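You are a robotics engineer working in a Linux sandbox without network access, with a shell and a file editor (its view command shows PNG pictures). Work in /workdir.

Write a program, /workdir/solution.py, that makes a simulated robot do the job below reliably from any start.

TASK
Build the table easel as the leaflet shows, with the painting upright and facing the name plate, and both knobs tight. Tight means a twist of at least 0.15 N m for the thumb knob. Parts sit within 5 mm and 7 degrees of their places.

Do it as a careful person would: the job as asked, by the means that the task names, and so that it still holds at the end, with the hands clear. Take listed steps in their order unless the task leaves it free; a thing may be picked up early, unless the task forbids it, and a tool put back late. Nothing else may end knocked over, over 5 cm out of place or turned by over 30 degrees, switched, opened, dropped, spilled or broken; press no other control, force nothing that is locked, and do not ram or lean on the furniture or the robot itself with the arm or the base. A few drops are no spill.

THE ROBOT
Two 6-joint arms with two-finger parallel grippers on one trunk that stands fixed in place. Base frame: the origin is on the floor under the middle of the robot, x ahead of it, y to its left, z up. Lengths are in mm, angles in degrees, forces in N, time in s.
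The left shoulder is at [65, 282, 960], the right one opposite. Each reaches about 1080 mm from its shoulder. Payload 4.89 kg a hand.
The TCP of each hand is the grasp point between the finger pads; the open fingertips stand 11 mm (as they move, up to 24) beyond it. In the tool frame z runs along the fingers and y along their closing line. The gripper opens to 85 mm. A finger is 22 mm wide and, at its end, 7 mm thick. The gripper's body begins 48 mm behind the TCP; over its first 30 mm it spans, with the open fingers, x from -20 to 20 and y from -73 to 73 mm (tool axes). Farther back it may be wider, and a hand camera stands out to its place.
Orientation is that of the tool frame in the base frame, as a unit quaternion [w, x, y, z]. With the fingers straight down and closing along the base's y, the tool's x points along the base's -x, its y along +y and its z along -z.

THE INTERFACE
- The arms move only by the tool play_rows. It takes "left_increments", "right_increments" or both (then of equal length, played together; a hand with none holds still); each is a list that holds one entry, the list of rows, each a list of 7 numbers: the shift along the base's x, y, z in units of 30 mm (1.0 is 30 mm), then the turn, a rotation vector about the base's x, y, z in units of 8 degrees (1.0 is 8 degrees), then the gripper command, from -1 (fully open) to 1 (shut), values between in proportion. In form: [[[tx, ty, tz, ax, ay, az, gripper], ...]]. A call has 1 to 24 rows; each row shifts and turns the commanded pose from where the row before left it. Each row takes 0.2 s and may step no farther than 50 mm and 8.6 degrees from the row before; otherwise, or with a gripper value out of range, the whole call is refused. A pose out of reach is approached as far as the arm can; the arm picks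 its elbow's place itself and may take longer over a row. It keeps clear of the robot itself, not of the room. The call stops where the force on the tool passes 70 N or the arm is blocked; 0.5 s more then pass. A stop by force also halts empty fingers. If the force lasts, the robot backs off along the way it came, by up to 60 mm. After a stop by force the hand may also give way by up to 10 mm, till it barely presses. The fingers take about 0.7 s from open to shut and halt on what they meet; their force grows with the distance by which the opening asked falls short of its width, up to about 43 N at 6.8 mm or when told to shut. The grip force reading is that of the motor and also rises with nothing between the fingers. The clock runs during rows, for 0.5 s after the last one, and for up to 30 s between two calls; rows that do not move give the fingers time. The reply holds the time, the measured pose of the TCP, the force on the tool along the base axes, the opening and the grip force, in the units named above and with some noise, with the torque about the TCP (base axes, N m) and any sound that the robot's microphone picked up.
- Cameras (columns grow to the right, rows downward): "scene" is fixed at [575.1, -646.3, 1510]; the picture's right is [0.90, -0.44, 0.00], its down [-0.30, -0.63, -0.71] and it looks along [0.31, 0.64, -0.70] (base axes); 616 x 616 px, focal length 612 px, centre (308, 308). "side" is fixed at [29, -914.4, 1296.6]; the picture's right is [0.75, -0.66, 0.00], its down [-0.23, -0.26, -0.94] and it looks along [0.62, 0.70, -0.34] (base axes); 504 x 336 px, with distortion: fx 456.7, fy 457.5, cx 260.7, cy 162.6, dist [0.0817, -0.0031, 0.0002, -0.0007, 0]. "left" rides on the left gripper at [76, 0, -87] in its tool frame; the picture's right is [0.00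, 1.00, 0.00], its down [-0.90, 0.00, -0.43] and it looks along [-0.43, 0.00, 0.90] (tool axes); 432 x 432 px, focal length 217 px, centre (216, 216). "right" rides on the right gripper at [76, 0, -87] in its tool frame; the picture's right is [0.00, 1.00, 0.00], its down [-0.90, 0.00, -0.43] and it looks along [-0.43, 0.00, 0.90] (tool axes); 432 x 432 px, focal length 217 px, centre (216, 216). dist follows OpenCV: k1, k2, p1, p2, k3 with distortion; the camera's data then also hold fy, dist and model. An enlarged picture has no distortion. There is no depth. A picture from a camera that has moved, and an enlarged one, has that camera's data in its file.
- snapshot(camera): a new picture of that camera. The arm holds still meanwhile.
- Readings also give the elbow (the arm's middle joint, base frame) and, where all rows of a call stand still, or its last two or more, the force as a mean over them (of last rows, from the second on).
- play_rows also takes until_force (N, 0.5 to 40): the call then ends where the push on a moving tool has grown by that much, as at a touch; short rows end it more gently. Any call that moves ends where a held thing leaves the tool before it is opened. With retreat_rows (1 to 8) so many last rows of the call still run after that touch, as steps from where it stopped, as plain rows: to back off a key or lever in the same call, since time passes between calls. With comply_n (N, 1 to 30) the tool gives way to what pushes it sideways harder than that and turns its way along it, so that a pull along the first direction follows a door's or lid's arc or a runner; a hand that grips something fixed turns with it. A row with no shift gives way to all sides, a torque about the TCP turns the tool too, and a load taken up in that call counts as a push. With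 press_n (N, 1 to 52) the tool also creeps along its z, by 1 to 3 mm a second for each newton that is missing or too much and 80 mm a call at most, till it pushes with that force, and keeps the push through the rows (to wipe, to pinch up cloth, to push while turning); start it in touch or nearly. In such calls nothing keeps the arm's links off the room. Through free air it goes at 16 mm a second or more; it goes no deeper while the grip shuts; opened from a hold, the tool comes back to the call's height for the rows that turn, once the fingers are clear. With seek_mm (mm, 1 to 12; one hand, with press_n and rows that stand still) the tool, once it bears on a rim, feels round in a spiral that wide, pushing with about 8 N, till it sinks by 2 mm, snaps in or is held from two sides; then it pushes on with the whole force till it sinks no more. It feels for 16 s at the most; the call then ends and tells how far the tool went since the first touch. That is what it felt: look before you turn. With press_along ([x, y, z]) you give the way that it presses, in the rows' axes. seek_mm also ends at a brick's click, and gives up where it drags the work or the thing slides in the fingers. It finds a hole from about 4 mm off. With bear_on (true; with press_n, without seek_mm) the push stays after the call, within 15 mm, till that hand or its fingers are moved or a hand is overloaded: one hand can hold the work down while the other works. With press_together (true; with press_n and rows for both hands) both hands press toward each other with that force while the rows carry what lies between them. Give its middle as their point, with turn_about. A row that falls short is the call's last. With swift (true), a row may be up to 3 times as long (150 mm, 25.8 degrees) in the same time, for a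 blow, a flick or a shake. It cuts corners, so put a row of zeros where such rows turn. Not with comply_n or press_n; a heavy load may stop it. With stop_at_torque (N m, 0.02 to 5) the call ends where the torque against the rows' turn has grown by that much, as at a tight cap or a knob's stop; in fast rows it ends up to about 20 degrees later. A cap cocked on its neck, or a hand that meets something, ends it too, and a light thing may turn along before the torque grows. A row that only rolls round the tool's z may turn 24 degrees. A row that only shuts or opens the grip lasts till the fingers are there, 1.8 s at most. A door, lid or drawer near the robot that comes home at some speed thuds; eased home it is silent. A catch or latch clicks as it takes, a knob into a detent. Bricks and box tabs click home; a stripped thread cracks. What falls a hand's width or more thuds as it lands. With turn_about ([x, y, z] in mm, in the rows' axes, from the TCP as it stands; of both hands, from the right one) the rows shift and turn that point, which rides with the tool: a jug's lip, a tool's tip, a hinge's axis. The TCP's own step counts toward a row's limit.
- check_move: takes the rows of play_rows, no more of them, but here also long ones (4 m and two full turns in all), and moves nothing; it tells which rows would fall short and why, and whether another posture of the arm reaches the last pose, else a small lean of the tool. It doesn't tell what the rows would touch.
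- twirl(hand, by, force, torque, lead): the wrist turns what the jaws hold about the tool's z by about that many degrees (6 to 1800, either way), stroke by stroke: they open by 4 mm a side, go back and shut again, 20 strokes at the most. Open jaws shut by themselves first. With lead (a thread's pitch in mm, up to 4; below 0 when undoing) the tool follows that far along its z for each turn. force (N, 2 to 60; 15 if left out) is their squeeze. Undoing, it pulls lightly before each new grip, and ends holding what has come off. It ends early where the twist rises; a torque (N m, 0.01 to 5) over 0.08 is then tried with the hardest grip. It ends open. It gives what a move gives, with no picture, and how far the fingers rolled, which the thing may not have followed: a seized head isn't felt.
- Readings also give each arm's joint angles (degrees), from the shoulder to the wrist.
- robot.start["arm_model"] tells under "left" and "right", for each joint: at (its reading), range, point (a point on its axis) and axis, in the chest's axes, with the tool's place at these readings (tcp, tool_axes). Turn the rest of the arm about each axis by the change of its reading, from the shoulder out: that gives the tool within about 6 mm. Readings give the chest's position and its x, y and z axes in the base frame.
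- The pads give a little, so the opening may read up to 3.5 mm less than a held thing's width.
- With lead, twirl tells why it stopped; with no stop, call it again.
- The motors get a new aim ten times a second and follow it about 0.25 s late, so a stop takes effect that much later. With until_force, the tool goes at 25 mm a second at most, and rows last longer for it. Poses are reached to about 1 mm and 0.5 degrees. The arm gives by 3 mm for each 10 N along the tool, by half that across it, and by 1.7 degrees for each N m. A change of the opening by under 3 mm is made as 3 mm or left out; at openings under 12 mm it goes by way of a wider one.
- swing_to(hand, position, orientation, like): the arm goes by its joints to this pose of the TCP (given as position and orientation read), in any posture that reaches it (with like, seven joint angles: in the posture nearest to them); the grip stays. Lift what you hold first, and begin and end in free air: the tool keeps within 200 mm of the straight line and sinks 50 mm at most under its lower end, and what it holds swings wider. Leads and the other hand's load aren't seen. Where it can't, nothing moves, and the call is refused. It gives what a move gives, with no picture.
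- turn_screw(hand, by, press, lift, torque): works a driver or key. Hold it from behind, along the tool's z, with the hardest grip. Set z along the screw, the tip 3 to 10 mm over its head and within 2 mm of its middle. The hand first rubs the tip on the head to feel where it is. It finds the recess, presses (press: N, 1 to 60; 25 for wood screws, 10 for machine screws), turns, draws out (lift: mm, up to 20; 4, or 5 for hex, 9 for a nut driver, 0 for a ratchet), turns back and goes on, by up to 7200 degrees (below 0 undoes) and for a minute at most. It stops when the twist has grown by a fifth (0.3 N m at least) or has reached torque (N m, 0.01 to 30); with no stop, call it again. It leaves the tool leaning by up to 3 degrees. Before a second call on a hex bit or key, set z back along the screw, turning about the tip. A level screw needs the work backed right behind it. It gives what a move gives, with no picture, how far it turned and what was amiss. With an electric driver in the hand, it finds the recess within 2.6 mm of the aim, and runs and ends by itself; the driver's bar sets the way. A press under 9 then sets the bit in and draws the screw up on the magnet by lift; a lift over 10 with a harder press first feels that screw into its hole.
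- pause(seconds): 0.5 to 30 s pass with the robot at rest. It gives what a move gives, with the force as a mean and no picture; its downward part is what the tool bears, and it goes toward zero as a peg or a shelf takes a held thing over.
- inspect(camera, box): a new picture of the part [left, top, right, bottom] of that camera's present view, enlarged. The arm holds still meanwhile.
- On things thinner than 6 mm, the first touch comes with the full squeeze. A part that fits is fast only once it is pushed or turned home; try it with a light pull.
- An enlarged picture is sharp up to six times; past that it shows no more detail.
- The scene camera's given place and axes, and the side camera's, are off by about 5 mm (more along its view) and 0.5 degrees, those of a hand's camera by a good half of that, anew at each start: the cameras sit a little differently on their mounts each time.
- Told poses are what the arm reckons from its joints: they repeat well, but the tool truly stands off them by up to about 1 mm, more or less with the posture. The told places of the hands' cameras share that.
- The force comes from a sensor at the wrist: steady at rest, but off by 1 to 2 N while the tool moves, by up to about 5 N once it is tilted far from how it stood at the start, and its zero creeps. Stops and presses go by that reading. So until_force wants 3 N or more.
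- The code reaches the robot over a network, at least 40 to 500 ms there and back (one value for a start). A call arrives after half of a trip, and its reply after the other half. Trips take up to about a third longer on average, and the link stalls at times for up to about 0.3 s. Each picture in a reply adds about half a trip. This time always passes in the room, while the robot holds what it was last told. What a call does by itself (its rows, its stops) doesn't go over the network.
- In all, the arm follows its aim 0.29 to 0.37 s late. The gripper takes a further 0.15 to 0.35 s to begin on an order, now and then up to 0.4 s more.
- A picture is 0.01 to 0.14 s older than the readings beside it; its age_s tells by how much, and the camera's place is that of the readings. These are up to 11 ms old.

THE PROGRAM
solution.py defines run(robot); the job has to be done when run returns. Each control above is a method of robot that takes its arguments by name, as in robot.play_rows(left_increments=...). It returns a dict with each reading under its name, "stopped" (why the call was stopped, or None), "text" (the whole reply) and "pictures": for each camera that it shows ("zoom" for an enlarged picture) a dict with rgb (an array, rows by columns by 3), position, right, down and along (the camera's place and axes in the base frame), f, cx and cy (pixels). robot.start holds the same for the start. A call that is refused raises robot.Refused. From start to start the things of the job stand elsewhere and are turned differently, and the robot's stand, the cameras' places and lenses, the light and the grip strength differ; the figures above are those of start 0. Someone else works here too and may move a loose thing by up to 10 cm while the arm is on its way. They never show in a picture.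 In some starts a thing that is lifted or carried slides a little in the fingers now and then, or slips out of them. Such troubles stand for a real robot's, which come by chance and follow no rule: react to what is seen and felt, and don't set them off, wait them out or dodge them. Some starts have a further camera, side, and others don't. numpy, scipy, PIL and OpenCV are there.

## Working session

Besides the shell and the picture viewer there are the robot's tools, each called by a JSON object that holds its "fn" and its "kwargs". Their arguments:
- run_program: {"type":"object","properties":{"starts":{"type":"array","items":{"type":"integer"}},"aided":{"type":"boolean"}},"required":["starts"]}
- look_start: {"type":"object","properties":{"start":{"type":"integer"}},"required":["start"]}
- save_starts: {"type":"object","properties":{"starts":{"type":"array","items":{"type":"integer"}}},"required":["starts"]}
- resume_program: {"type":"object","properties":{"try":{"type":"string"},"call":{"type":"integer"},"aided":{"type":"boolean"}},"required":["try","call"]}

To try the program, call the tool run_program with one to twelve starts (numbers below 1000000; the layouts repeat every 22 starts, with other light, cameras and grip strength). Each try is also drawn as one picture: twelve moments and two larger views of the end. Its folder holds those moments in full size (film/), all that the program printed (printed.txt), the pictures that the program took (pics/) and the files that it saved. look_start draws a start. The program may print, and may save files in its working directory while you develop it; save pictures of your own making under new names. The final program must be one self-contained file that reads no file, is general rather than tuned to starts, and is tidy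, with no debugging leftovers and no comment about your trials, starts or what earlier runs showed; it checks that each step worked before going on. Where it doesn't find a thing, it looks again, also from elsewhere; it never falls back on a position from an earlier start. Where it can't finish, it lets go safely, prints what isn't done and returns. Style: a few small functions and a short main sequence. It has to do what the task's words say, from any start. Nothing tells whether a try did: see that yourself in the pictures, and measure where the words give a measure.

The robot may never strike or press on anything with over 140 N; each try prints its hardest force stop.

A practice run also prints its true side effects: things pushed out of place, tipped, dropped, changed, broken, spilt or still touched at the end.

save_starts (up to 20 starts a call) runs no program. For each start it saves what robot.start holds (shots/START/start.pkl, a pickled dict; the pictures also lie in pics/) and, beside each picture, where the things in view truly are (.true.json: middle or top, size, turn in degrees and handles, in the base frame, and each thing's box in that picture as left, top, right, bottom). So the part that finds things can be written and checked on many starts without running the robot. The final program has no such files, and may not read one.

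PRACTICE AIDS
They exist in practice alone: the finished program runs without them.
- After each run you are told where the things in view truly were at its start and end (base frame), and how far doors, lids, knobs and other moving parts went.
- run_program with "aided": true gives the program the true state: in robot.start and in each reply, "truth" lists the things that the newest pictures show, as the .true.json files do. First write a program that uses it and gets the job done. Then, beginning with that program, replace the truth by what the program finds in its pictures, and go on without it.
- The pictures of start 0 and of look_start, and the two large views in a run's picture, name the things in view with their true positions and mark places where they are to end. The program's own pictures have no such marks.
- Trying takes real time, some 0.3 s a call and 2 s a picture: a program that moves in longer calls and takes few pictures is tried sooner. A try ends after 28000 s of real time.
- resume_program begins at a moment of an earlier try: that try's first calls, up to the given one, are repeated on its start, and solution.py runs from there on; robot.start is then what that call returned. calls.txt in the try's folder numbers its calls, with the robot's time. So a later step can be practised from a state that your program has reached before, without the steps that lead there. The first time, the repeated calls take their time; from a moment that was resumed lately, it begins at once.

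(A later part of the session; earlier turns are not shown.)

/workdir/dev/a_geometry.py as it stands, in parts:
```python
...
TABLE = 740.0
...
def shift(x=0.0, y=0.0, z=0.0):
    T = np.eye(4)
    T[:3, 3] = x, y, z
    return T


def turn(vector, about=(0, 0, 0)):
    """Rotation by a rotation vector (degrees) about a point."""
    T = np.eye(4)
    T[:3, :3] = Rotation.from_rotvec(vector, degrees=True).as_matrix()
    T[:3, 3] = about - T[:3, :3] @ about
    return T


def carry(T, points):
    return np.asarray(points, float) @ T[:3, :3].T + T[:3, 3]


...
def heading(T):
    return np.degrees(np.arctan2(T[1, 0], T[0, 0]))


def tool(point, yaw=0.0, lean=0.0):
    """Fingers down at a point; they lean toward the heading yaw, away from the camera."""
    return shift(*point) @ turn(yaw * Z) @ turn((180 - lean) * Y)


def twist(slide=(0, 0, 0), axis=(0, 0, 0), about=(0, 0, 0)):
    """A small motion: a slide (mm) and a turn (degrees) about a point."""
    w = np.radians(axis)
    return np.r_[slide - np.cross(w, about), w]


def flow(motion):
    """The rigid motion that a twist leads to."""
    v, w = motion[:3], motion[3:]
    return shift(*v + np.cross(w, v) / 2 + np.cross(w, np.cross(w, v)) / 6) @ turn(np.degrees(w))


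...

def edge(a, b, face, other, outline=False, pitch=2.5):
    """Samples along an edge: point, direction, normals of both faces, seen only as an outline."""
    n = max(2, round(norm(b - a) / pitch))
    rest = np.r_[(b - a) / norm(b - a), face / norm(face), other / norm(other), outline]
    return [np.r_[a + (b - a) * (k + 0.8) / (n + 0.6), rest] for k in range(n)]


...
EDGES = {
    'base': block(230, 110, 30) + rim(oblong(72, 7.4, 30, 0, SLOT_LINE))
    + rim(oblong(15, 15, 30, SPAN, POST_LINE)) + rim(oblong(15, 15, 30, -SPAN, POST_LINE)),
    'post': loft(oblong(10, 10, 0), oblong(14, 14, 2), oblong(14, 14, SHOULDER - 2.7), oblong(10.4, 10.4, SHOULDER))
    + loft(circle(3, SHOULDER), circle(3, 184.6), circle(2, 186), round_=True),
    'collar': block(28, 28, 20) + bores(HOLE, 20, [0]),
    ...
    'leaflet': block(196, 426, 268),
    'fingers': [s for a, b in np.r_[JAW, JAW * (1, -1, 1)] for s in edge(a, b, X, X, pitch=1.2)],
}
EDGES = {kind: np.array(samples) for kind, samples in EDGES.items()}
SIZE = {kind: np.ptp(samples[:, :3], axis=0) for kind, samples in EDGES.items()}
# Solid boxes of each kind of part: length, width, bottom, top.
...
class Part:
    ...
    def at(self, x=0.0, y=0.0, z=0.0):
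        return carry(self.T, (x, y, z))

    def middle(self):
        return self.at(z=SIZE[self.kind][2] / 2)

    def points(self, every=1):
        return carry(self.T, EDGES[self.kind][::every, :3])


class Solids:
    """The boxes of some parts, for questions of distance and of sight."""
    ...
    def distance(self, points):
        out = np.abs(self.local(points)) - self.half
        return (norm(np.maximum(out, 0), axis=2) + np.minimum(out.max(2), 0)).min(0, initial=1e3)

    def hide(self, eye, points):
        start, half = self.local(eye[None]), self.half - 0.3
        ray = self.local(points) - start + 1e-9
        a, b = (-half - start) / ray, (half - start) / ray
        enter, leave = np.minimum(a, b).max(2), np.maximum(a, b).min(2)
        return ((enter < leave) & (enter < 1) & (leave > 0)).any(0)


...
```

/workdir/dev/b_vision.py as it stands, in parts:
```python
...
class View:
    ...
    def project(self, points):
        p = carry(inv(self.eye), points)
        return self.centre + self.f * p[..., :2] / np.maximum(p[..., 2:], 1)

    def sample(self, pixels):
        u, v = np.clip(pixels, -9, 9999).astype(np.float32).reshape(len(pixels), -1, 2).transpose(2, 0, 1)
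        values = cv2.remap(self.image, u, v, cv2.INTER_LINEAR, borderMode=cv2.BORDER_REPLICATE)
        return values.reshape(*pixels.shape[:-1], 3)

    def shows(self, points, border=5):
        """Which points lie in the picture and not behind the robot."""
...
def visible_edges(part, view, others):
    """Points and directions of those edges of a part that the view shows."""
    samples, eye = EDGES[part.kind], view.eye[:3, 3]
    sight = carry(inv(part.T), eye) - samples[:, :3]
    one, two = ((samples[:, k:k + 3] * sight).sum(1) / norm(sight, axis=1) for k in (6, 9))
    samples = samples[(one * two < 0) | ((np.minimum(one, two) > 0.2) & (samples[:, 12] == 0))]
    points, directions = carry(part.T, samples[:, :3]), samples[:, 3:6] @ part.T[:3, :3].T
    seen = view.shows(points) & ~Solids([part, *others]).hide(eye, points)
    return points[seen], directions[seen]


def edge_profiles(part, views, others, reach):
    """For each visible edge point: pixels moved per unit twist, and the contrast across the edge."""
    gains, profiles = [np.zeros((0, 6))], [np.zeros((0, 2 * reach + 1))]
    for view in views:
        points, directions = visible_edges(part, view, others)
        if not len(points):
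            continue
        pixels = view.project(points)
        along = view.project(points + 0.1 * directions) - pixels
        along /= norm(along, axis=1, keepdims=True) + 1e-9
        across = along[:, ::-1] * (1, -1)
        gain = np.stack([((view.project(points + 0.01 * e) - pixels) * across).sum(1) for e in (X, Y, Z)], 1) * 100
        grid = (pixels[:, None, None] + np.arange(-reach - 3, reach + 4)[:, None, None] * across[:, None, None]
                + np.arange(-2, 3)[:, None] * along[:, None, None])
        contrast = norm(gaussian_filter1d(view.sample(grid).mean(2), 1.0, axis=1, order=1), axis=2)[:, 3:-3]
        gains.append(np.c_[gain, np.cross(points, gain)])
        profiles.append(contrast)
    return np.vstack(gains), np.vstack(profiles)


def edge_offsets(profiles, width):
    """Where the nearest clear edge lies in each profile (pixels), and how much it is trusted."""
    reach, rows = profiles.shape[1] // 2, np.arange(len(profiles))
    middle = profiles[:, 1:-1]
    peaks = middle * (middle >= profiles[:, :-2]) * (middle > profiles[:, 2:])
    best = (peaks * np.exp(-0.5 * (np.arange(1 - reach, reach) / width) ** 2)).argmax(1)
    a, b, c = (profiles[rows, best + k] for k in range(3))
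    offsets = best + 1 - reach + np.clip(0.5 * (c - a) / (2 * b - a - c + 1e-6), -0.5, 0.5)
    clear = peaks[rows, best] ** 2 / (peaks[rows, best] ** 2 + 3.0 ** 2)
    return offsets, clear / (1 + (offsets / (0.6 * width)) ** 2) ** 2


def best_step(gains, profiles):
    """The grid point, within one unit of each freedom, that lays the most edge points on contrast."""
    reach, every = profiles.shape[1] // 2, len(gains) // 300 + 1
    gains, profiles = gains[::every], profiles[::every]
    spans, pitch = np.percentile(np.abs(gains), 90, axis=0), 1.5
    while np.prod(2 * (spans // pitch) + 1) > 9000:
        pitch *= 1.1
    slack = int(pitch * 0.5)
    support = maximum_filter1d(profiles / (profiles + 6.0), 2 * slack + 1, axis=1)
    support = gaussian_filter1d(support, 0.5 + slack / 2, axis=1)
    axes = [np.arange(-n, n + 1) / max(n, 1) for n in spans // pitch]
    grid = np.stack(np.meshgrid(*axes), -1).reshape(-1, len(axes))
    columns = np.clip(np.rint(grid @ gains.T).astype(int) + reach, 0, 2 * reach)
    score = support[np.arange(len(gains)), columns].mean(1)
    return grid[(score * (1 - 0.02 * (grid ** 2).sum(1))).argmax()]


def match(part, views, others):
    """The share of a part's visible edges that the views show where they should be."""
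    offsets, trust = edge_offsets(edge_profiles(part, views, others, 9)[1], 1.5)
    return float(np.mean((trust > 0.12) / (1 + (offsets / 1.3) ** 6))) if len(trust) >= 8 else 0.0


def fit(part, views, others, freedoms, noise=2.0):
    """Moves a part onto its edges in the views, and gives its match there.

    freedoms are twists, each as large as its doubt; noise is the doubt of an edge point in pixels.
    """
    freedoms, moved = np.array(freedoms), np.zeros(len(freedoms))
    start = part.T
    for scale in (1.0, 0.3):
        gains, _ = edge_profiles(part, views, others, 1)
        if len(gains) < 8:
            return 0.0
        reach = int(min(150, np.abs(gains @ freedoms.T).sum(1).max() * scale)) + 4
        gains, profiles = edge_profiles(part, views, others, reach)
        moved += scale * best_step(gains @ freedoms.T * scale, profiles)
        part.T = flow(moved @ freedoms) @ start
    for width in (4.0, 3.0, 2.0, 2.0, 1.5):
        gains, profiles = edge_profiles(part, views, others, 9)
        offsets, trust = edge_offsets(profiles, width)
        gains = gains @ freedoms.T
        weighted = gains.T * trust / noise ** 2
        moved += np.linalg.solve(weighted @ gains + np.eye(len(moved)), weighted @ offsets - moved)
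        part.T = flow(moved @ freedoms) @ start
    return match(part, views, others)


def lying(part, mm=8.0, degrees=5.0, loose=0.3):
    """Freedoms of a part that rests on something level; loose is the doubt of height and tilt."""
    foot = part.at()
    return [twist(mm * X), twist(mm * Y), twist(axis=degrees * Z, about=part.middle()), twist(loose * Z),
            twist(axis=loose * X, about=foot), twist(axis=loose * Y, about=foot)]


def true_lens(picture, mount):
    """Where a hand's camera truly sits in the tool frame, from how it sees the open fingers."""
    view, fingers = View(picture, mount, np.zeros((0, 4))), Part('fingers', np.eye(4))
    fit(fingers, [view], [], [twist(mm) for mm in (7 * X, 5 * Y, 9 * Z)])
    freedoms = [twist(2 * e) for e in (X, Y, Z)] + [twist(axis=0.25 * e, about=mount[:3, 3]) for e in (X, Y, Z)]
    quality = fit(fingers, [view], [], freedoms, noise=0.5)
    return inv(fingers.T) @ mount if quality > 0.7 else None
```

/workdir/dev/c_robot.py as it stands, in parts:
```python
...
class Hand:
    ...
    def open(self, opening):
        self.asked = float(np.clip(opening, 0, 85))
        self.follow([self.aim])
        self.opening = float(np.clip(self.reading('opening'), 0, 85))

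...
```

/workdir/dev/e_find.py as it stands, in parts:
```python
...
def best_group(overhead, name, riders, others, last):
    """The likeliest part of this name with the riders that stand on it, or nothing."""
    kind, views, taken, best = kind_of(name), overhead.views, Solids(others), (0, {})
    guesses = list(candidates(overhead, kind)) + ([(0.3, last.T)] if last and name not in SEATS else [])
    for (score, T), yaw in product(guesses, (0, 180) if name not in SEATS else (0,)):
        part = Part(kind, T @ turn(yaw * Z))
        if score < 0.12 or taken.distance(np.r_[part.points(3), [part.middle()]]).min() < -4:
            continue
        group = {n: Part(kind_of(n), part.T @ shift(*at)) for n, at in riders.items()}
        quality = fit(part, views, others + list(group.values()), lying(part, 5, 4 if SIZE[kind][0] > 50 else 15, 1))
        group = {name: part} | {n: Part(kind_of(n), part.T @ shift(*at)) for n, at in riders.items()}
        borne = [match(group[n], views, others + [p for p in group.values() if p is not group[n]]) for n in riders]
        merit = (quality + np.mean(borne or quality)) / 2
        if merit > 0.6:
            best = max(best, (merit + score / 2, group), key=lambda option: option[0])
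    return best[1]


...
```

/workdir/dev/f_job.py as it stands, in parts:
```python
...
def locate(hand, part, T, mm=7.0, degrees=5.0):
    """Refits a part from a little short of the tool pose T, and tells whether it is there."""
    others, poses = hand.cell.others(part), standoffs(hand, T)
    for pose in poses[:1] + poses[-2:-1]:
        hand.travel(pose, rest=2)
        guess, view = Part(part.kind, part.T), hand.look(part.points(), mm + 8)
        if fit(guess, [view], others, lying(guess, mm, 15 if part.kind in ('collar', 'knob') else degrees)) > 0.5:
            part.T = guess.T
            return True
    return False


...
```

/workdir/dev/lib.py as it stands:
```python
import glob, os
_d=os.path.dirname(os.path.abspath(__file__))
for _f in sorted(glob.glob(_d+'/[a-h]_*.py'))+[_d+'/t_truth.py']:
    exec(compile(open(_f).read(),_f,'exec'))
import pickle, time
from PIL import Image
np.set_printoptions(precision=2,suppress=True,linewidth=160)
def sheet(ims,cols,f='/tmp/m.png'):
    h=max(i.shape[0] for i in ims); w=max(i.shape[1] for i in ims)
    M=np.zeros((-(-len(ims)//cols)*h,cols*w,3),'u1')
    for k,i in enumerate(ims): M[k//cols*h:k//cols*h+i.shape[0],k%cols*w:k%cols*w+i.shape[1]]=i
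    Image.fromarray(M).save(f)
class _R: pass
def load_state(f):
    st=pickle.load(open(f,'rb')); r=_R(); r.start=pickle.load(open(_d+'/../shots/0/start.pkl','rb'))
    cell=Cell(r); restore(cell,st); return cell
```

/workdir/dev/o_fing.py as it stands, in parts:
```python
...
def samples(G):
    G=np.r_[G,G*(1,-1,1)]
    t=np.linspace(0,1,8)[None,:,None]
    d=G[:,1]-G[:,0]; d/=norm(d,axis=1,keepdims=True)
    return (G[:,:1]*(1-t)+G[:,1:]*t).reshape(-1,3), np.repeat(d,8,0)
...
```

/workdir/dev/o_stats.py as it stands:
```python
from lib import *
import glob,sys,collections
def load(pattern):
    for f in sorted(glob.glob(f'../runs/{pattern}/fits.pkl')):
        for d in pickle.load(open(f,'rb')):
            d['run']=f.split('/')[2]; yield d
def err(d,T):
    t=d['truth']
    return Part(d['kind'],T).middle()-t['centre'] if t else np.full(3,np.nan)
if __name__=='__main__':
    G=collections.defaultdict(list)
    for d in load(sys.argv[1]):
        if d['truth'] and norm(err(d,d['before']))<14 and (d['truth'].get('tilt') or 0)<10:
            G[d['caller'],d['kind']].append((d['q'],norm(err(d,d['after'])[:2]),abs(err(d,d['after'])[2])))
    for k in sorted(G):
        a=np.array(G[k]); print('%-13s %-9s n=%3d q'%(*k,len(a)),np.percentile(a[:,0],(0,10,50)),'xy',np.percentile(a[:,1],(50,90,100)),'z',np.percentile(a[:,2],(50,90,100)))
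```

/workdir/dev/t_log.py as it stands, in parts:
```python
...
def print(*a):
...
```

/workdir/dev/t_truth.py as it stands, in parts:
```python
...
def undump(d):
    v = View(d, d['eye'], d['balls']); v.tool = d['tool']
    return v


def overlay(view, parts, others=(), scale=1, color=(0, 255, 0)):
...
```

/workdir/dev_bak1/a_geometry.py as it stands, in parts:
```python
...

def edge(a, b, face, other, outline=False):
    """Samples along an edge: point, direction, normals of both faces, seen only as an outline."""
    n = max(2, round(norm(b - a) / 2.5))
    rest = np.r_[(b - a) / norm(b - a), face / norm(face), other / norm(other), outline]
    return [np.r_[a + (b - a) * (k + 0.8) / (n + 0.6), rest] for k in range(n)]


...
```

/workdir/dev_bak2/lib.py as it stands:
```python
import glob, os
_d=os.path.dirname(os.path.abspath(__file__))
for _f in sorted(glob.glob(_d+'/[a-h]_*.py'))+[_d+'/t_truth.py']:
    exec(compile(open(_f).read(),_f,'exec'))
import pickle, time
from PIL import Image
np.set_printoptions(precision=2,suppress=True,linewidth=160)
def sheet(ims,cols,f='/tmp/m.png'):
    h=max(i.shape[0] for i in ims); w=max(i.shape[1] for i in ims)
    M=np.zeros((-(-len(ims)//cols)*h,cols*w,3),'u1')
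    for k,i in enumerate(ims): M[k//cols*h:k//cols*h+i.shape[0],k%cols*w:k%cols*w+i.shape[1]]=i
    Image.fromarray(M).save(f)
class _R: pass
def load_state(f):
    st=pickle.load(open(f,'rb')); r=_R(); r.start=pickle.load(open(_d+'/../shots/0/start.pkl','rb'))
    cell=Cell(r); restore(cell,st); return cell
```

```bash
cd /workdir/dev; python - <<'E'
s=open('a_geometry.py').read()
s=s.replace('''def edge(a, b, face, other, outline=False, pitch=2.5):
    """Samples along an edge: point, direction, normals of both faces, seen only as an outline."""
    n = max(2, round(norm(b - a) / pitch))
    rest = np.r_[(b - a) / norm(b - a), face / norm(face), other / norm(other), outline]
    return [np.r_[a + (b - a) * (k + 0.8) / (n + 0.6), rest] for k in range(n)]''','''def edge(a, b, face, other, outline=False):
    """Samples along an edge: point, step to the next, normals of both faces, seen only as an outline."""
    n = max(2, round(norm(b - a) / 0.7))
    rest = np.r_[(b - a) / (n + 1), face / norm(face), other / norm(other), outline]
    return [np.r_[a + (b - a) * (k + 1) / (n + 1), rest] for k in range(n)]''')
s=s.replace("edge(a, b, X, X, pitch=1.2)","edge(a, b, X, X)")
s=s.replace('''SIZE = {kind''','''OUTLINE = {kind: samples[::13, :3] for kind, samples in EDGES.items()}
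SIZE = {kind''')
s=s.replace('''    def points(self, every=1):
        return carry(self.T, EDGES[self.kind][::every, :3])''','''    def points(self):
        return carry(self.T, OUTLINE[self.kind])''')
open('a_geometry.py','w').write(s)
import re
for f in ('c_robot.py','d_plan.py','e_find.py','f_job.py'):
    s=open(f).read()
    s=re.sub(r'\.points\(\d\)','.points()',s)
    s=re.sub(r'EDGES\[([a-z.]+)\]\[::\d, :3\]',r'OUTLINE[\1]',s)
    open(f,'w').write(s)
s=open('b_vision.py').read()
s=s.replace('''    """Points and directions of those edges of a part that the view shows."""''','''    """Points, some 2 pixels apart, and directions of those edges of a part that the view shows."""''')
s=s.replace('''    seen = view.shows(points) & ~Solids([part, *others]).hide(eye, points)
    return points[seen], directions[seen]''','''    run = np.cumsum(np.minimum(norm(view.project(points + directions) - view.project(points), axis=1), 2))
    seen = np.diff(run // 2, prepend=0) > 0
    seen[seen] = view.shows(points[seen])
    seen[seen] = ~Solids([part, *others]).hide(eye, points[seen])
    return points[seen], directions[seen]''')
i=s.index('def best_step('); j=s.index('def match(')
s=s[:i]+'''def best_steps(part, views, others, freedoms):
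    """Distinct moves within the freedoms, best first, that lay the most edge points on contrast."""
    gains = edge_profiles(part, views, others, 1)[0] @ freedoms.T
    if len(gains) < 8:
        return
    reach, every = int(min(150, np.abs(gains).sum(1).max())) + 4, len(gains) // 300 + 1
    gains, profiles = gains[::every], edge_profiles(part, views, others, reach, every)[1]
    spans, pitch = np.percentile(np.abs(gains), 90, axis=0), 1.5
    while np.prod(2 * (spans // pitch) + 1) > 12000:
        pitch *= 1.1
    slack = int(pitch * 0.5)
    support = maximum_filter1d(profiles / (profiles + 6.0), 2 * slack + 1, axis=1)
    support = gaussian_filter1d(support, 0.5 + slack / 2, axis=1)
    axes = [np.arange(-n, n + 1) / max(n, 1) for n in spans // pitch]
    grid = np.stack(np.meshgrid(*axes), -1).reshape(-1, len(axes))
    columns = np.clip(np.rint(grid @ gains.T).astype(int) + reach, 0, 2 * reach)
    score = support[np.arange(len(gains)), columns].mean(1) * (1 - 0.02 * (grid ** 2).sum(1))
    while score.max() > 0:
        best = score.argmax()
        yield grid[best]
        score[np.percentile(np.abs(columns - columns[best]), 85, axis=1) < 1.5 * pitch + 2] = 0


'''+s[j:]
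i=s.index('def fit('); j=s.index('def lying(')
s=s[:i]+'''def fit(part, views, others, freedoms, tries=4, noise=2.0):
    """Moves a part onto its edges in the views, and gives its match there.

    freedoms are twists, each as large as its doubt; noise is the doubt of an edge point in pixels.
    """
    freedoms, best = np.array(freedoms), (0.0, 0.0, part.T)
    for moved in islice(best_steps(part, views, others, freedoms), tries):
        guess = Part(part.kind, flow(moved @ freedoms) @ part.T)
        moved = moved + 0.3 * next(best_steps(guess, views, others, 0.3 * freedoms), 0)
        for width in (4.0, 3.0, 2.0, 2.0, 1.5):
            guess.T = flow(moved @ freedoms) @ part.T
            gains, profiles = edge_profiles(guess, views, others, 9)
            offsets, trust = edge_offsets(profiles, width)
            gains = gains @ freedoms.T
            weighted = gains.T * trust / noise ** 2
            moved += np.linalg.solve(weighted @ gains + np.eye(len(moved)), weighted @ offsets - moved)
        guess.T = flow(moved @ freedoms) @ part.T
        quality = match(guess, views, others)
        best = max(best, (quality - 0.003 * moved @ moved, quality, guess.T), key=lambda option: option[0])
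        if quality > 0.97:
            break
    _, quality, part.T = best
    return quality


'''+s[j:]
# edge_profiles with thinning
i=s.index('def edge_profiles('); j=s.index('def edge_offsets(')
s=s[:i]+'''def edge_profiles(part, views, others, reach, most=800):
    """For visible edge points: pixels moved per unit twist, and the contrast across the edge."""
    gains, profiles = [np.zeros((0, 6))], [np.zeros((0, 2 * reach + 1))]
    edges = [visible_edges(part, view, others) for view in views]
    every = sum(len(points) for points, _ in edges) // most + 1
    for view, (points, directions) in zip(views, edges):
        points, directions = points[::every], directions[::every]
        if not len(points):
            continue
        pixels = view.project(points)
        along = view.project(points + directions) - pixels
        along /= norm(along, axis=1, keepdims=True) + 1e-9
        across = along[:, ::-1] * (1, -1)
        gain = np.stack([((view.project(points + 0.01 * e) - pixels) * across).sum(1) for e in (X, Y, Z)], 1) * 100
        grid = (pixels[:, None, None] + np.arange(-reach - 3, reach + 4)[:, None, None] * across[:, None, None]
                + np.arange(-2, 3)[:, None] * along[:, None, None])
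        contrast = norm(gaussian_filter1d(view.sample(grid).mean(2), 1.0, axis=1, order=1), axis=2)[:, 3:-3]
        gains.append(np.c_[gain, np.cross(points, gain)])
        profiles.append(contrast)
    return np.vstack(gains), np.vstack(profiles)


'''+s[j:]
s=s.replace('''    gains = edge_profiles(part, views, others, 1)[0] @ freedoms.T
    if len(gains) < 8:
        return
    reach, every = int(min(150, np.abs(gains).sum(1).max())) + 4, len(gains) // 300 + 1
    gains, profiles = gains[::every], edge_profiles(part, views, others, reach, every)[1]
''','''    gains = edge_profiles(part, views, others, 1, 300)[0] @ freedoms.T
    if len(gains) < 8:
        return
    reach = int(min(150, np.abs(gains).sum(1).max())) + 4
    profiles = edge_profiles(part, views, others, reach, 300)[1]
''')
s=s.replace("fit(fingers, [view], [], [twist(mm) for mm in (7 * X, 5 * Y, 9 * Z)])","fit(fingers, [view], [], [twist(mm) for mm in (7 * X, 5 * Y, 9 * Z)])")
open('b_vision.py','w').write(s)
s=open('e_find.py').read()
s=s.replace("4 if SIZE[kind][0] > 50 else 15, 1))","4 if SIZE[kind][0] > 50 else 15, 1), 1)")
s=s.replace("if score < 0.12 or taken.distance(np.r_[part.points(), [part.middle()]]).min() < -4:","if score < 0.12 or taken.distance(part.points()).min() < -5 or taken.distance(part.middle()[None])[0] < 3:")
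open('e_find.py','w').write(s)
E
cat > o_refit.py <<'E'
from o_stats import *
def redo(d):
    views=[undump(v) for v in d['views']]; others=[Part(*o) for o in d['others']]; part=Part(d['kind'],d['before']); fr=d['freedoms']
    if d['caller']=='sight_bearer' and d['kind']=='post':
        top=part.at(z=175)
        fr=[twist(5 * X), twist(5 * Y), twist(axis=3 * Z, about=top), twist(0.7 * Z),twist(axis=1.5 * X, about=top), twist(axis=1.5 * Y, about=top)]
    if d['caller']=='sight_bearer' and d['kind']=='base':
        part.T=shift(*part.at()[:2],TABLE)@turn(heading(part.T)*Z)
    if d['caller']=='check_hold':
        view=views[0]; y, pads = view.tool[:3, 1], carry(view.tool, (0, 0, 12)); x=np.cross(y,Z)
        fit(part,views,others,[twist(5*x),twist(14*Z),twist(axis=8*y,about=pads)])
        fr=[twist(2*x),twist(2*y),twist(2*Z),twist(axis=0.4 * x, about=pads),twist(axis=2 * y, about=pads), twist(axis=(3 if part.kind == 'knob' else 0.4) * Z, about=pads)]
    q=fit(part,views,others,fr)
    return q,part,views,others
if __name__=='__main__':
    G=collections.defaultdict(list); t=time.time(); bad=[]
    for d in load(sys.argv[1]):
        if d['caller'] in sys.argv[2].split(',') and d['truth'] and norm(err(d,d['before']))<16 and (d['truth'].get('tilt') or 0)<10:
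            railed=any(k=='rail' and T[2,3]>900 for k,T in d['others']) and d['kind']=='post'
            q,part,views,others=redo(d); e=err(d,part.T)
            G[d['caller'],d['kind']+'+'*railed].append((q,norm(e[:2]),abs(e[2])))
            if not railed and (q<0.55 or norm(e[:2])>2.8 or abs(e[2])>2.2): bad.append((d['run'],d['n'],d['kind'],round(q,2),e.round(1),round(d['q'],2),err(d,d['after']).round(1)))
    for k in sorted(G):
        a=np.array(G[k]); print('%-13s %-9s n=%3d q'%(*k,len(a)),np.percentile(a[:,0],(0,10,50)),'xy',np.percentile(a[:,1],(50,90,100)),'z',np.percentile(a[:,2],(50,90,100)))
    for b in bad: print(*b)
    print(time.time()-t)
E
export OMP_NUM_THREADS=1; (timeout 560 python o_refit.py '016_*' check_hold > /tmp/p1.txt 2>&1 & timeout 560 python o_refit.py '016_*' sight_bearer > /tmp/p2.txt 2>&1; wait); cat /tmp/p1.txt /tmp/p2.txt
```

```text
check_hold    bar       n= 15 q [0.93 0.94 0.96] xy [0.44 1.57 1.72] z [0.57 1.37 1.45]
check_hold    collar    n= 24 q [0.57 0.65 0.71] xy [1.36 2.6  3.27] z [0.72 1.32 1.36]
check_hold    crest     n=  5 q [0.64 0.67 0.74] xy [0.79 1.1  1.23] z [0.53 0.82 0.94]
check_hold    knob      n= 23 q [0.75 0.83 0.93] xy [1.14 1.69 2.18] z [0.49 0.97 1.08]
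check_hold    ledge     n= 19 q [0.93 0.94 0.98] xy [0.95 2.1  2.25] z [0.42 0.82 0.97]
check_hold    painting  n= 14 q [0.84 0.87 0.91] xy [1.28 1.83 2.36] z [0.95 4.81 5.27]
check_hold    plate     n=  5 q [0.92 0.94 0.96] xy [1.62 3.2  3.26] z [0.71 1.28 1.49]
check_hold    post      n= 26 q [0.76 0.81 0.89] xy [0.79 1.2  1.29] z [0.63 1.52 7.05]
check_hold    rail      n= 12 q [0.82 0.88 0.91] xy [0.88 1.77 2.25] z [0.57 1.05 1.39]
016_start10 16 collar 0.7 [ 3.3  0.  -0.4] 0.62 [1.8 0.3 0. ]
016_start10 56 plate 0.96 [ 0.6 -3.2 -0.3] 0.96 [ 0.6 -3.2 -0.3]
016_start11 59 plate 0.96 [-3.  -0.9 -0.7] 0.96 [-3.  -0.9 -0.7]
016_start15 14 collar 0.65 [ 0.8 -3.1 -0.7] 0.59 [ 0.9 -2.1 -0.2]
016_start6 37 painting 0.87 [-1.1  0.2  5.1] 0.89 [-1.  -0.2  4.3]
016_start6 39 painting 0.84 [-1.9  0.2  5.3] 0.93 [-1.6 -1.3  1.7]
016_start7 31 painting 0.9 [-1.2 -2.   4.1] 0.89 [-1.2 -1.9  4.6]
016_start9 12 post 0.76 [-0.5  0.2  7.1] 0.77 [-0.7  0.6  4.4]
53.93785786628723
sight_bearer  base      n= 31 q [0.65 0.73 0.89] xy [0.8  1.9  2.89] z [0.89 1.82 2.1 ]
sight_bearer  ledge     n= 14 q [0.86 0.91 0.95] xy [1.54 1.94 2.03] z [0.3  0.91 1.14]
sight_bearer  post      n= 78 q [0.45 0.81 0.89] xy [0.82 1.81 2.89] z [0.35 0.82 1.37]
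sight_bearer  post+     n= 45 q [0.61 0.76 0.84] xy [1.59 2.62 3.27] z [0.14 0.7  1.06]
sight_bearer  rail      n=  5 q [0.77 0.78 0.9 ] xy [0.63 1.01 1.02] z [0.29 0.77 0.84]
016_start10 19 post 0.88 [1.1 2.7 0.2] 0.82 [1.  2.5 0.1]
016_start11 58 base 0.72 [-2.6 -1.3  0.1] 0.73 [-2.6 -1.2 -0.1]
016_start15 21 post 0.45 [ 0.6 -0.6 -0. ] 0.42 [-0.2 -0.5  0. ]
016_start15 22 post 0.52 [-0.  -0.9  0.2] 0.52 [-0.4 -0.7  0.1]
47.49905252456665
```

```bash
cd /workdir/dev; cat > o_show.py <<'E'
from o_refit import *
ims=[]
for a in sys.argv[1:]:
    run,n=a.split(':')
    d=[d for d in load(run) if d['n']==int(n)][0]
    q,part,views,others=redo(d); print(a,q,err(d,part.T),d['truth'],part.at(),views[-1].rgb.shape)
    ims.append(cv2.resize(overlay(views[-1],[part],others,2),(700,700),interpolation=cv2.INTER_AREA))
sheet(ims,min(3,len(ims)))
E
python o_show.py 016_start10:16 016_start15:14 016_start6:39 016_start7:31 016_start9:12 016_start15:21
```

```text
016_start10:16 0.6955314203586512 [ 3.27  0.02 -0.44] {'name': 'collar', 'centre': [635.0, -14.0, 964.0], 'size': [28.0, 28.0, 20.0], 'yaw': 85.0, 'tilt': 0, 'foot_top_z': [954.0, 975.0]} [638.29 -13.93 953.56] (432, 432, 3)
016_start15:14 0.6502185543069031 [ 0.84 -3.15 -0.65] {'name': 'collar', 'centre': [786.0, -45.0, 963.0], 'size': [28.0, 28.0, 20.0], 'yaw': 80.0, 'tilt': 1, 'foot_top_z': [953.0, 973.0]} [786.89 -48.28 952.35] (432, 432, 3)
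016_start6:39 0.8409122767068425 [-1.89  0.2   5.27] {'name': 'panel painting', 'centre': [678.0, -8.0, 871.0], 'size': [130.0, 6.0, 90.0], 'yaw': -82.0, 'tilt': 6, 'foot_top_z': [820.0, 923.0]} [676.49  -9.09 831.29] (432, 432, 3)
016_start7:31 0.9038093504687439 [-1.23 -2.02  4.06] {'name': 'panel painting', 'centre': [764.0, 35.0, 869.0], 'size': [130.0, 6.0, 90.0], 'yaw': -68.0, 'tilt': 1, 'foot_top_z': [823.0, 914.0]} [762.14  33.96 828.07] (432, 432, 3)
016_start9:12 0.7629545665542293 [-0.51  0.2   7.05] {'name': 'easel post', 'centre': [804.0, -100.0, 878.0], 'size': [14.0, 14.0, 186.0], 'yaw': -150.0, 'tilt': 0, 'foot_top_z': [785.0, 971.0]} [801.89 -97.11 792.11] (432, 432, 3)
016_start15:21 0.4453022503295105 [ 0.58 -0.58 -0.04] {'name': 'easel post', 'centre': [810.0, -49.0, 839.0], 'size': [14.0, 14.0, 186.0], 'yaw': -100.0, 'tilt': 0, 'foot_top_z': [746.0, 932.0]} [811.57 -49.8  745.97] (432, 432, 3)
```

View /tmp/m.png

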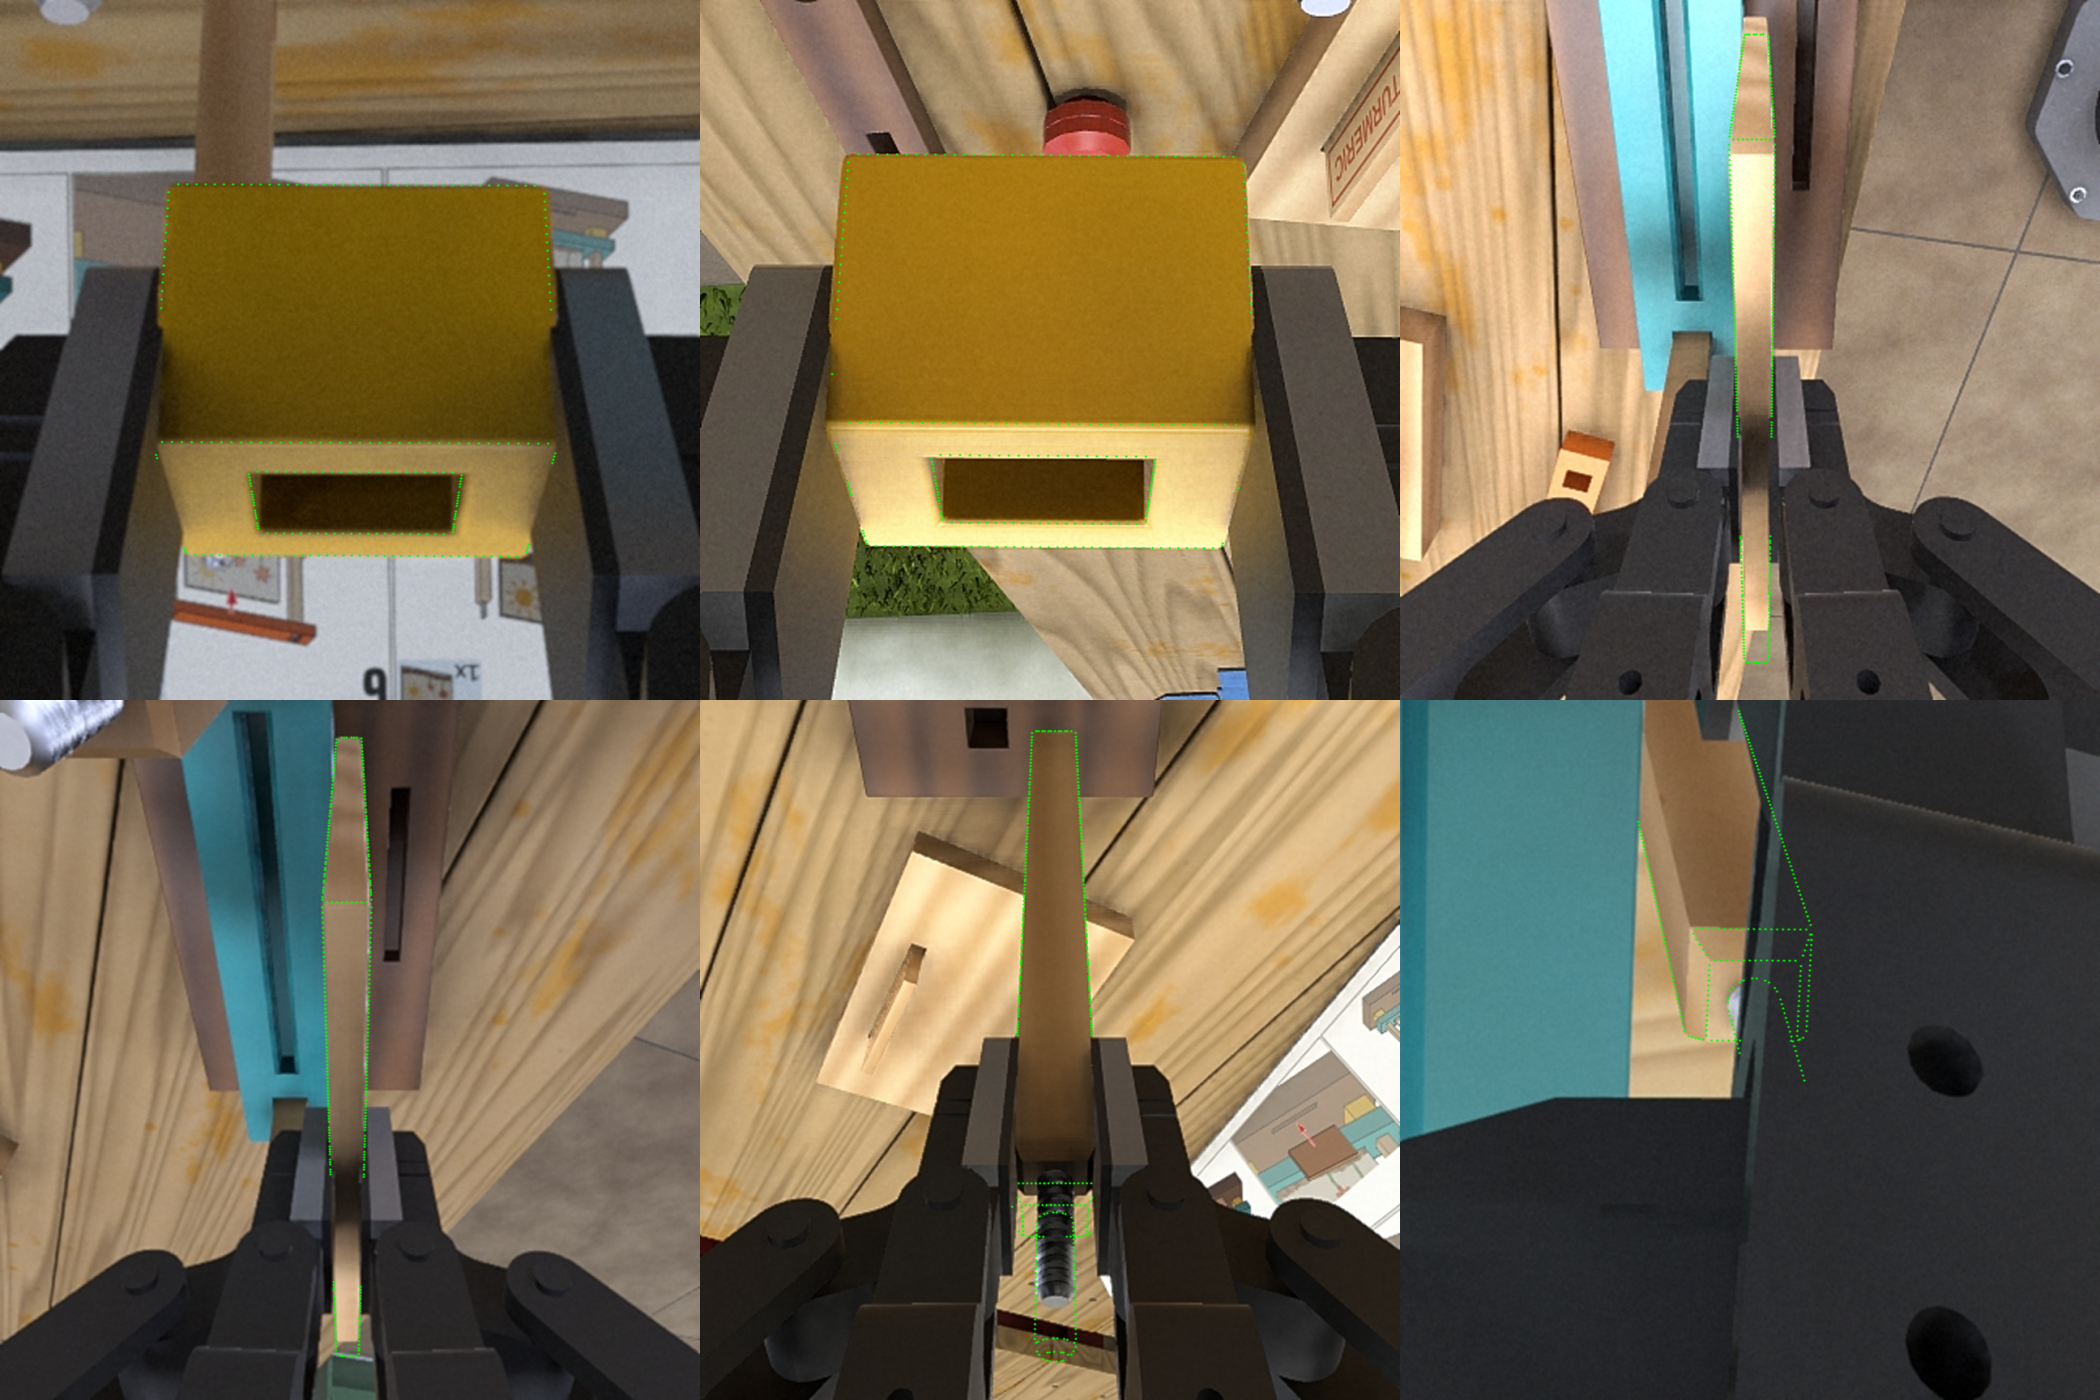

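```bash
cd /workdir/dev; python - <<'E'
s=open('b_vision.py').read()
i=s.index('def best_steps('); j=s.index('def match(')
s=s[:i]+'''def say(gains):
    """Each edge point's share in telling the freedoms apart: a few end points may outweigh a long side."""
    share = (gains @ inv(gains.T @ gains + 30 * np.eye(gains.shape[1])) * gains).sum(1)
    share = np.minimum(share, 15 * share.mean()) + 0.25 * share.mean()
    return share / share.sum()


def best_steps(part, views, others, freedoms):
    """Distinct moves within the freedoms, best first, that lay the most edge points on contrast."""
    gains = edge_profiles(part, views, others, 1)[0] @ freedoms.T
    if len(gains) < 8:
        return
    reach = int(min(150, np.abs(gains).sum(1).max())) + 4
    chosen = np.searchsorted(np.cumsum(say(gains)), np.arange(0.5, 250) / 250)
    gains, profiles = gains[chosen], edge_profiles(part, views, others, reach)[1][chosen]
    spans, pitch = np.percentile(np.abs(gains), 90, axis=0), 1.5
    while np.prod(2 * (spans // pitch) + 1) > 12000:
        pitch *= 1.1
    slack = int(pitch * 0.5)
    support = maximum_filter1d(profiles / (profiles + 6.0), 2 * slack + 1, axis=1)
    support = gaussian_filter1d(support, 0.5 + slack / 2, axis=1)
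    axes = [np.arange(-n, n + 1) / max(n, 1) for n in spans // pitch]
    grid = np.stack(np.meshgrid(*axes), -1).reshape(-1, len(axes))
    columns = np.clip(np.rint(grid @ gains.T).astype(int) + reach, 0, 2 * reach)
    score = support[np.arange(len(gains)), columns].mean(1) * (1 - 0.02 * (grid ** 2).sum(1))
    while score.max() > 0:
        best = score.argmax()
        yield grid[best]
        score[np.percentile(np.abs(columns - columns[best]), 85, axis=1) < 1.5 * pitch + 2] = 0


'''+s[j:]
i=s.index('def match('); j=s.index('def fit(')
s=s[:i]+'''def match(part, views, others, freedoms=None):
    """The share of a part's visible edges that the views show where they should be."""
    gains, profiles = edge_profiles(part, views, others, 9)
    if len(gains) < 8:
        return 0.0
    offsets, trust = edge_offsets(profiles, 1.5)
    return np.average((trust > 0.12) / (1 + (offsets / 1.3) ** 6), weights=None if freedoms is None else say(gains @ freedoms.T))


'''+s[j:]
s=s.replace("quality = match(guess, views, others)","quality = match(guess, views, others, freedoms)")
open('b_vision.py','w').write(s)
E
cat > o_occ.py <<'E'
from o_stats import *
ims=[]
for run,kind in (('016_start15','ledge'),('016_start10','bar'),('016_start10','post')):
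    d=[d for d in load(run) if d['caller']=='check_hold' and d['kind']==kind][0]
    v=undump(d['views'][0]); im=cv2.resize(v.rgb,None,fx=1.5,fy=1.5); im=(255*(im/255.)**0.6).astype('u1')
    u,w=np.meshgrid(np.arange(0,432,1/1.5),np.arange(0,432,1/1.5))
    P=carry(v.eye,np.c_[(u.ravel()-v.centre[0])/v.f,(w.ravel()-v.centre[1])/v.f,np.ones(u.size)]*400)
    m=np.concatenate([v.shows(P[k:k+20000],-9) for k in range(0,len(P),20000)]).reshape(u.shape)
    im[cv2.morphologyEx(m.astype('u1'),cv2.MORPH_GRADIENT,np.ones((2,2)))>0]=(0,255,0); ims.append(im)
sheet(ims,3)
E
python o_occ.py; export OMP_NUM_THREADS=1; (timeout 560 python o_refit.py '016_*' check_hold > /tmp/p1.txt 2>&1 & timeout 560 python o_refit.py '016_*' sight_bearer > /tmp/p2.txt 2>&1; wait); cat /tmp/p1.txt /tmp/p2.txt
```

```text
check_hold    bar       n= 15 q [0.92 0.94 0.97] xy [0.44 1.57 1.72] z [0.57 1.37 1.45]
check_hold    collar    n= 24 q [0.61 0.67 0.72] xy [1.68 3.13 3.32] z [0.48 1.32 1.36]
check_hold    crest     n=  5 q [0.66 0.69 0.76] xy [0.79 1.1  1.23] z [0.55 0.82 0.94]
check_hold    knob      n= 23 q [0.75 0.82 0.92] xy [1.14 1.76 2.24] z [0.49 1.   1.08]
check_hold    ledge     n= 19 q [0.89 0.91 0.98] xy [0.95 2.1  2.25] z [0.42 0.82 0.97]
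check_hold    painting  n= 14 q [0.85 0.88 0.94] xy [1.33 1.93 2.4 ] z [0.87 1.7  4.27]
check_hold    plate     n=  5 q [0.9  0.92 0.95] xy [1.61 3.2  3.26] z [0.71 1.28 1.49]
check_hold    post      n= 26 q [0.74 0.8  0.88] xy [0.78 1.21 1.29] z [0.64 1.75 7.05]
check_hold    rail      n= 12 q [0.82 0.83 0.91] xy [0.89 1.83 2.24] z [0.51 1.1  1.39]
016_start10 16 collar 0.7 [ 3.3 -0.  -0.5] 0.62 [1.8 0.3 0. ]
016_start10 56 plate 0.95 [ 0.6 -3.2 -0.3] 0.96 [ 0.6 -3.2 -0.3]
016_start11 59 plate 0.94 [-3.  -0.9 -0.7] 0.96 [-3.  -0.9 -0.7]
016_start15 14 collar 0.65 [ 0.8 -3.2 -0.7] 0.59 [ 0.9 -2.1 -0.2]
016_start17 16 collar 0.67 [ 2.9 -1.3 -1. ] 0.5 [ 1.  -0.  -0.2]
016_start7 31 painting 0.91 [-1.2 -2.1  4.3] 0.89 [-1.2 -1.9  4.6]
016_start9 12 post 0.74 [-0.5  0.2  7. ] 0.77 [-0.7  0.6  4.4]
016_start9 20 collar 0.68 [ 0.8 -2.9 -1.3] 0.63 [-0.  -1.2 -0.6]
56.65059185028076
sight_bearer  base      n= 31 q [0.65 0.74 0.89] xy [0.8 1.9 2.9] z [0.83 1.83 2.13]
sight_bearer  ledge     n= 14 q [0.89 0.9  0.93] xy [1.46 1.96 2.03] z [0.3  1.09 1.5 ]
sight_bearer  post      n= 78 q [0.46 0.79 0.87] xy [0.81 1.76 2.88] z [0.34 0.84 1.37]
sight_bearer  post+     n= 45 q [0.61 0.74 0.83] xy [1.51 2.62 4.71] z [0.13 0.73 1.11]
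sight_bearer  rail      n=  5 q [0.8  0.82 0.86] xy [0.63 1.01 1.02] z [0.29 0.77 0.85]
016_start10 19 post 0.89 [1.1 2.7 0.2] 0.82 [1.  2.5 0.1]
016_start11 58 base 0.73 [-2.6 -1.2  0.1] 0.73 [-2.6 -1.2 -0.1]
016_start15 21 post 0.46 [ 0.6 -0.6 -0. ] 0.42 [-0.2 -0.5  0. ]
016_start15 22 post 0.51 [-0.1 -0.9  0.2] 0.52 [-0.4 -0.7  0.1]
46.64845681190491
```

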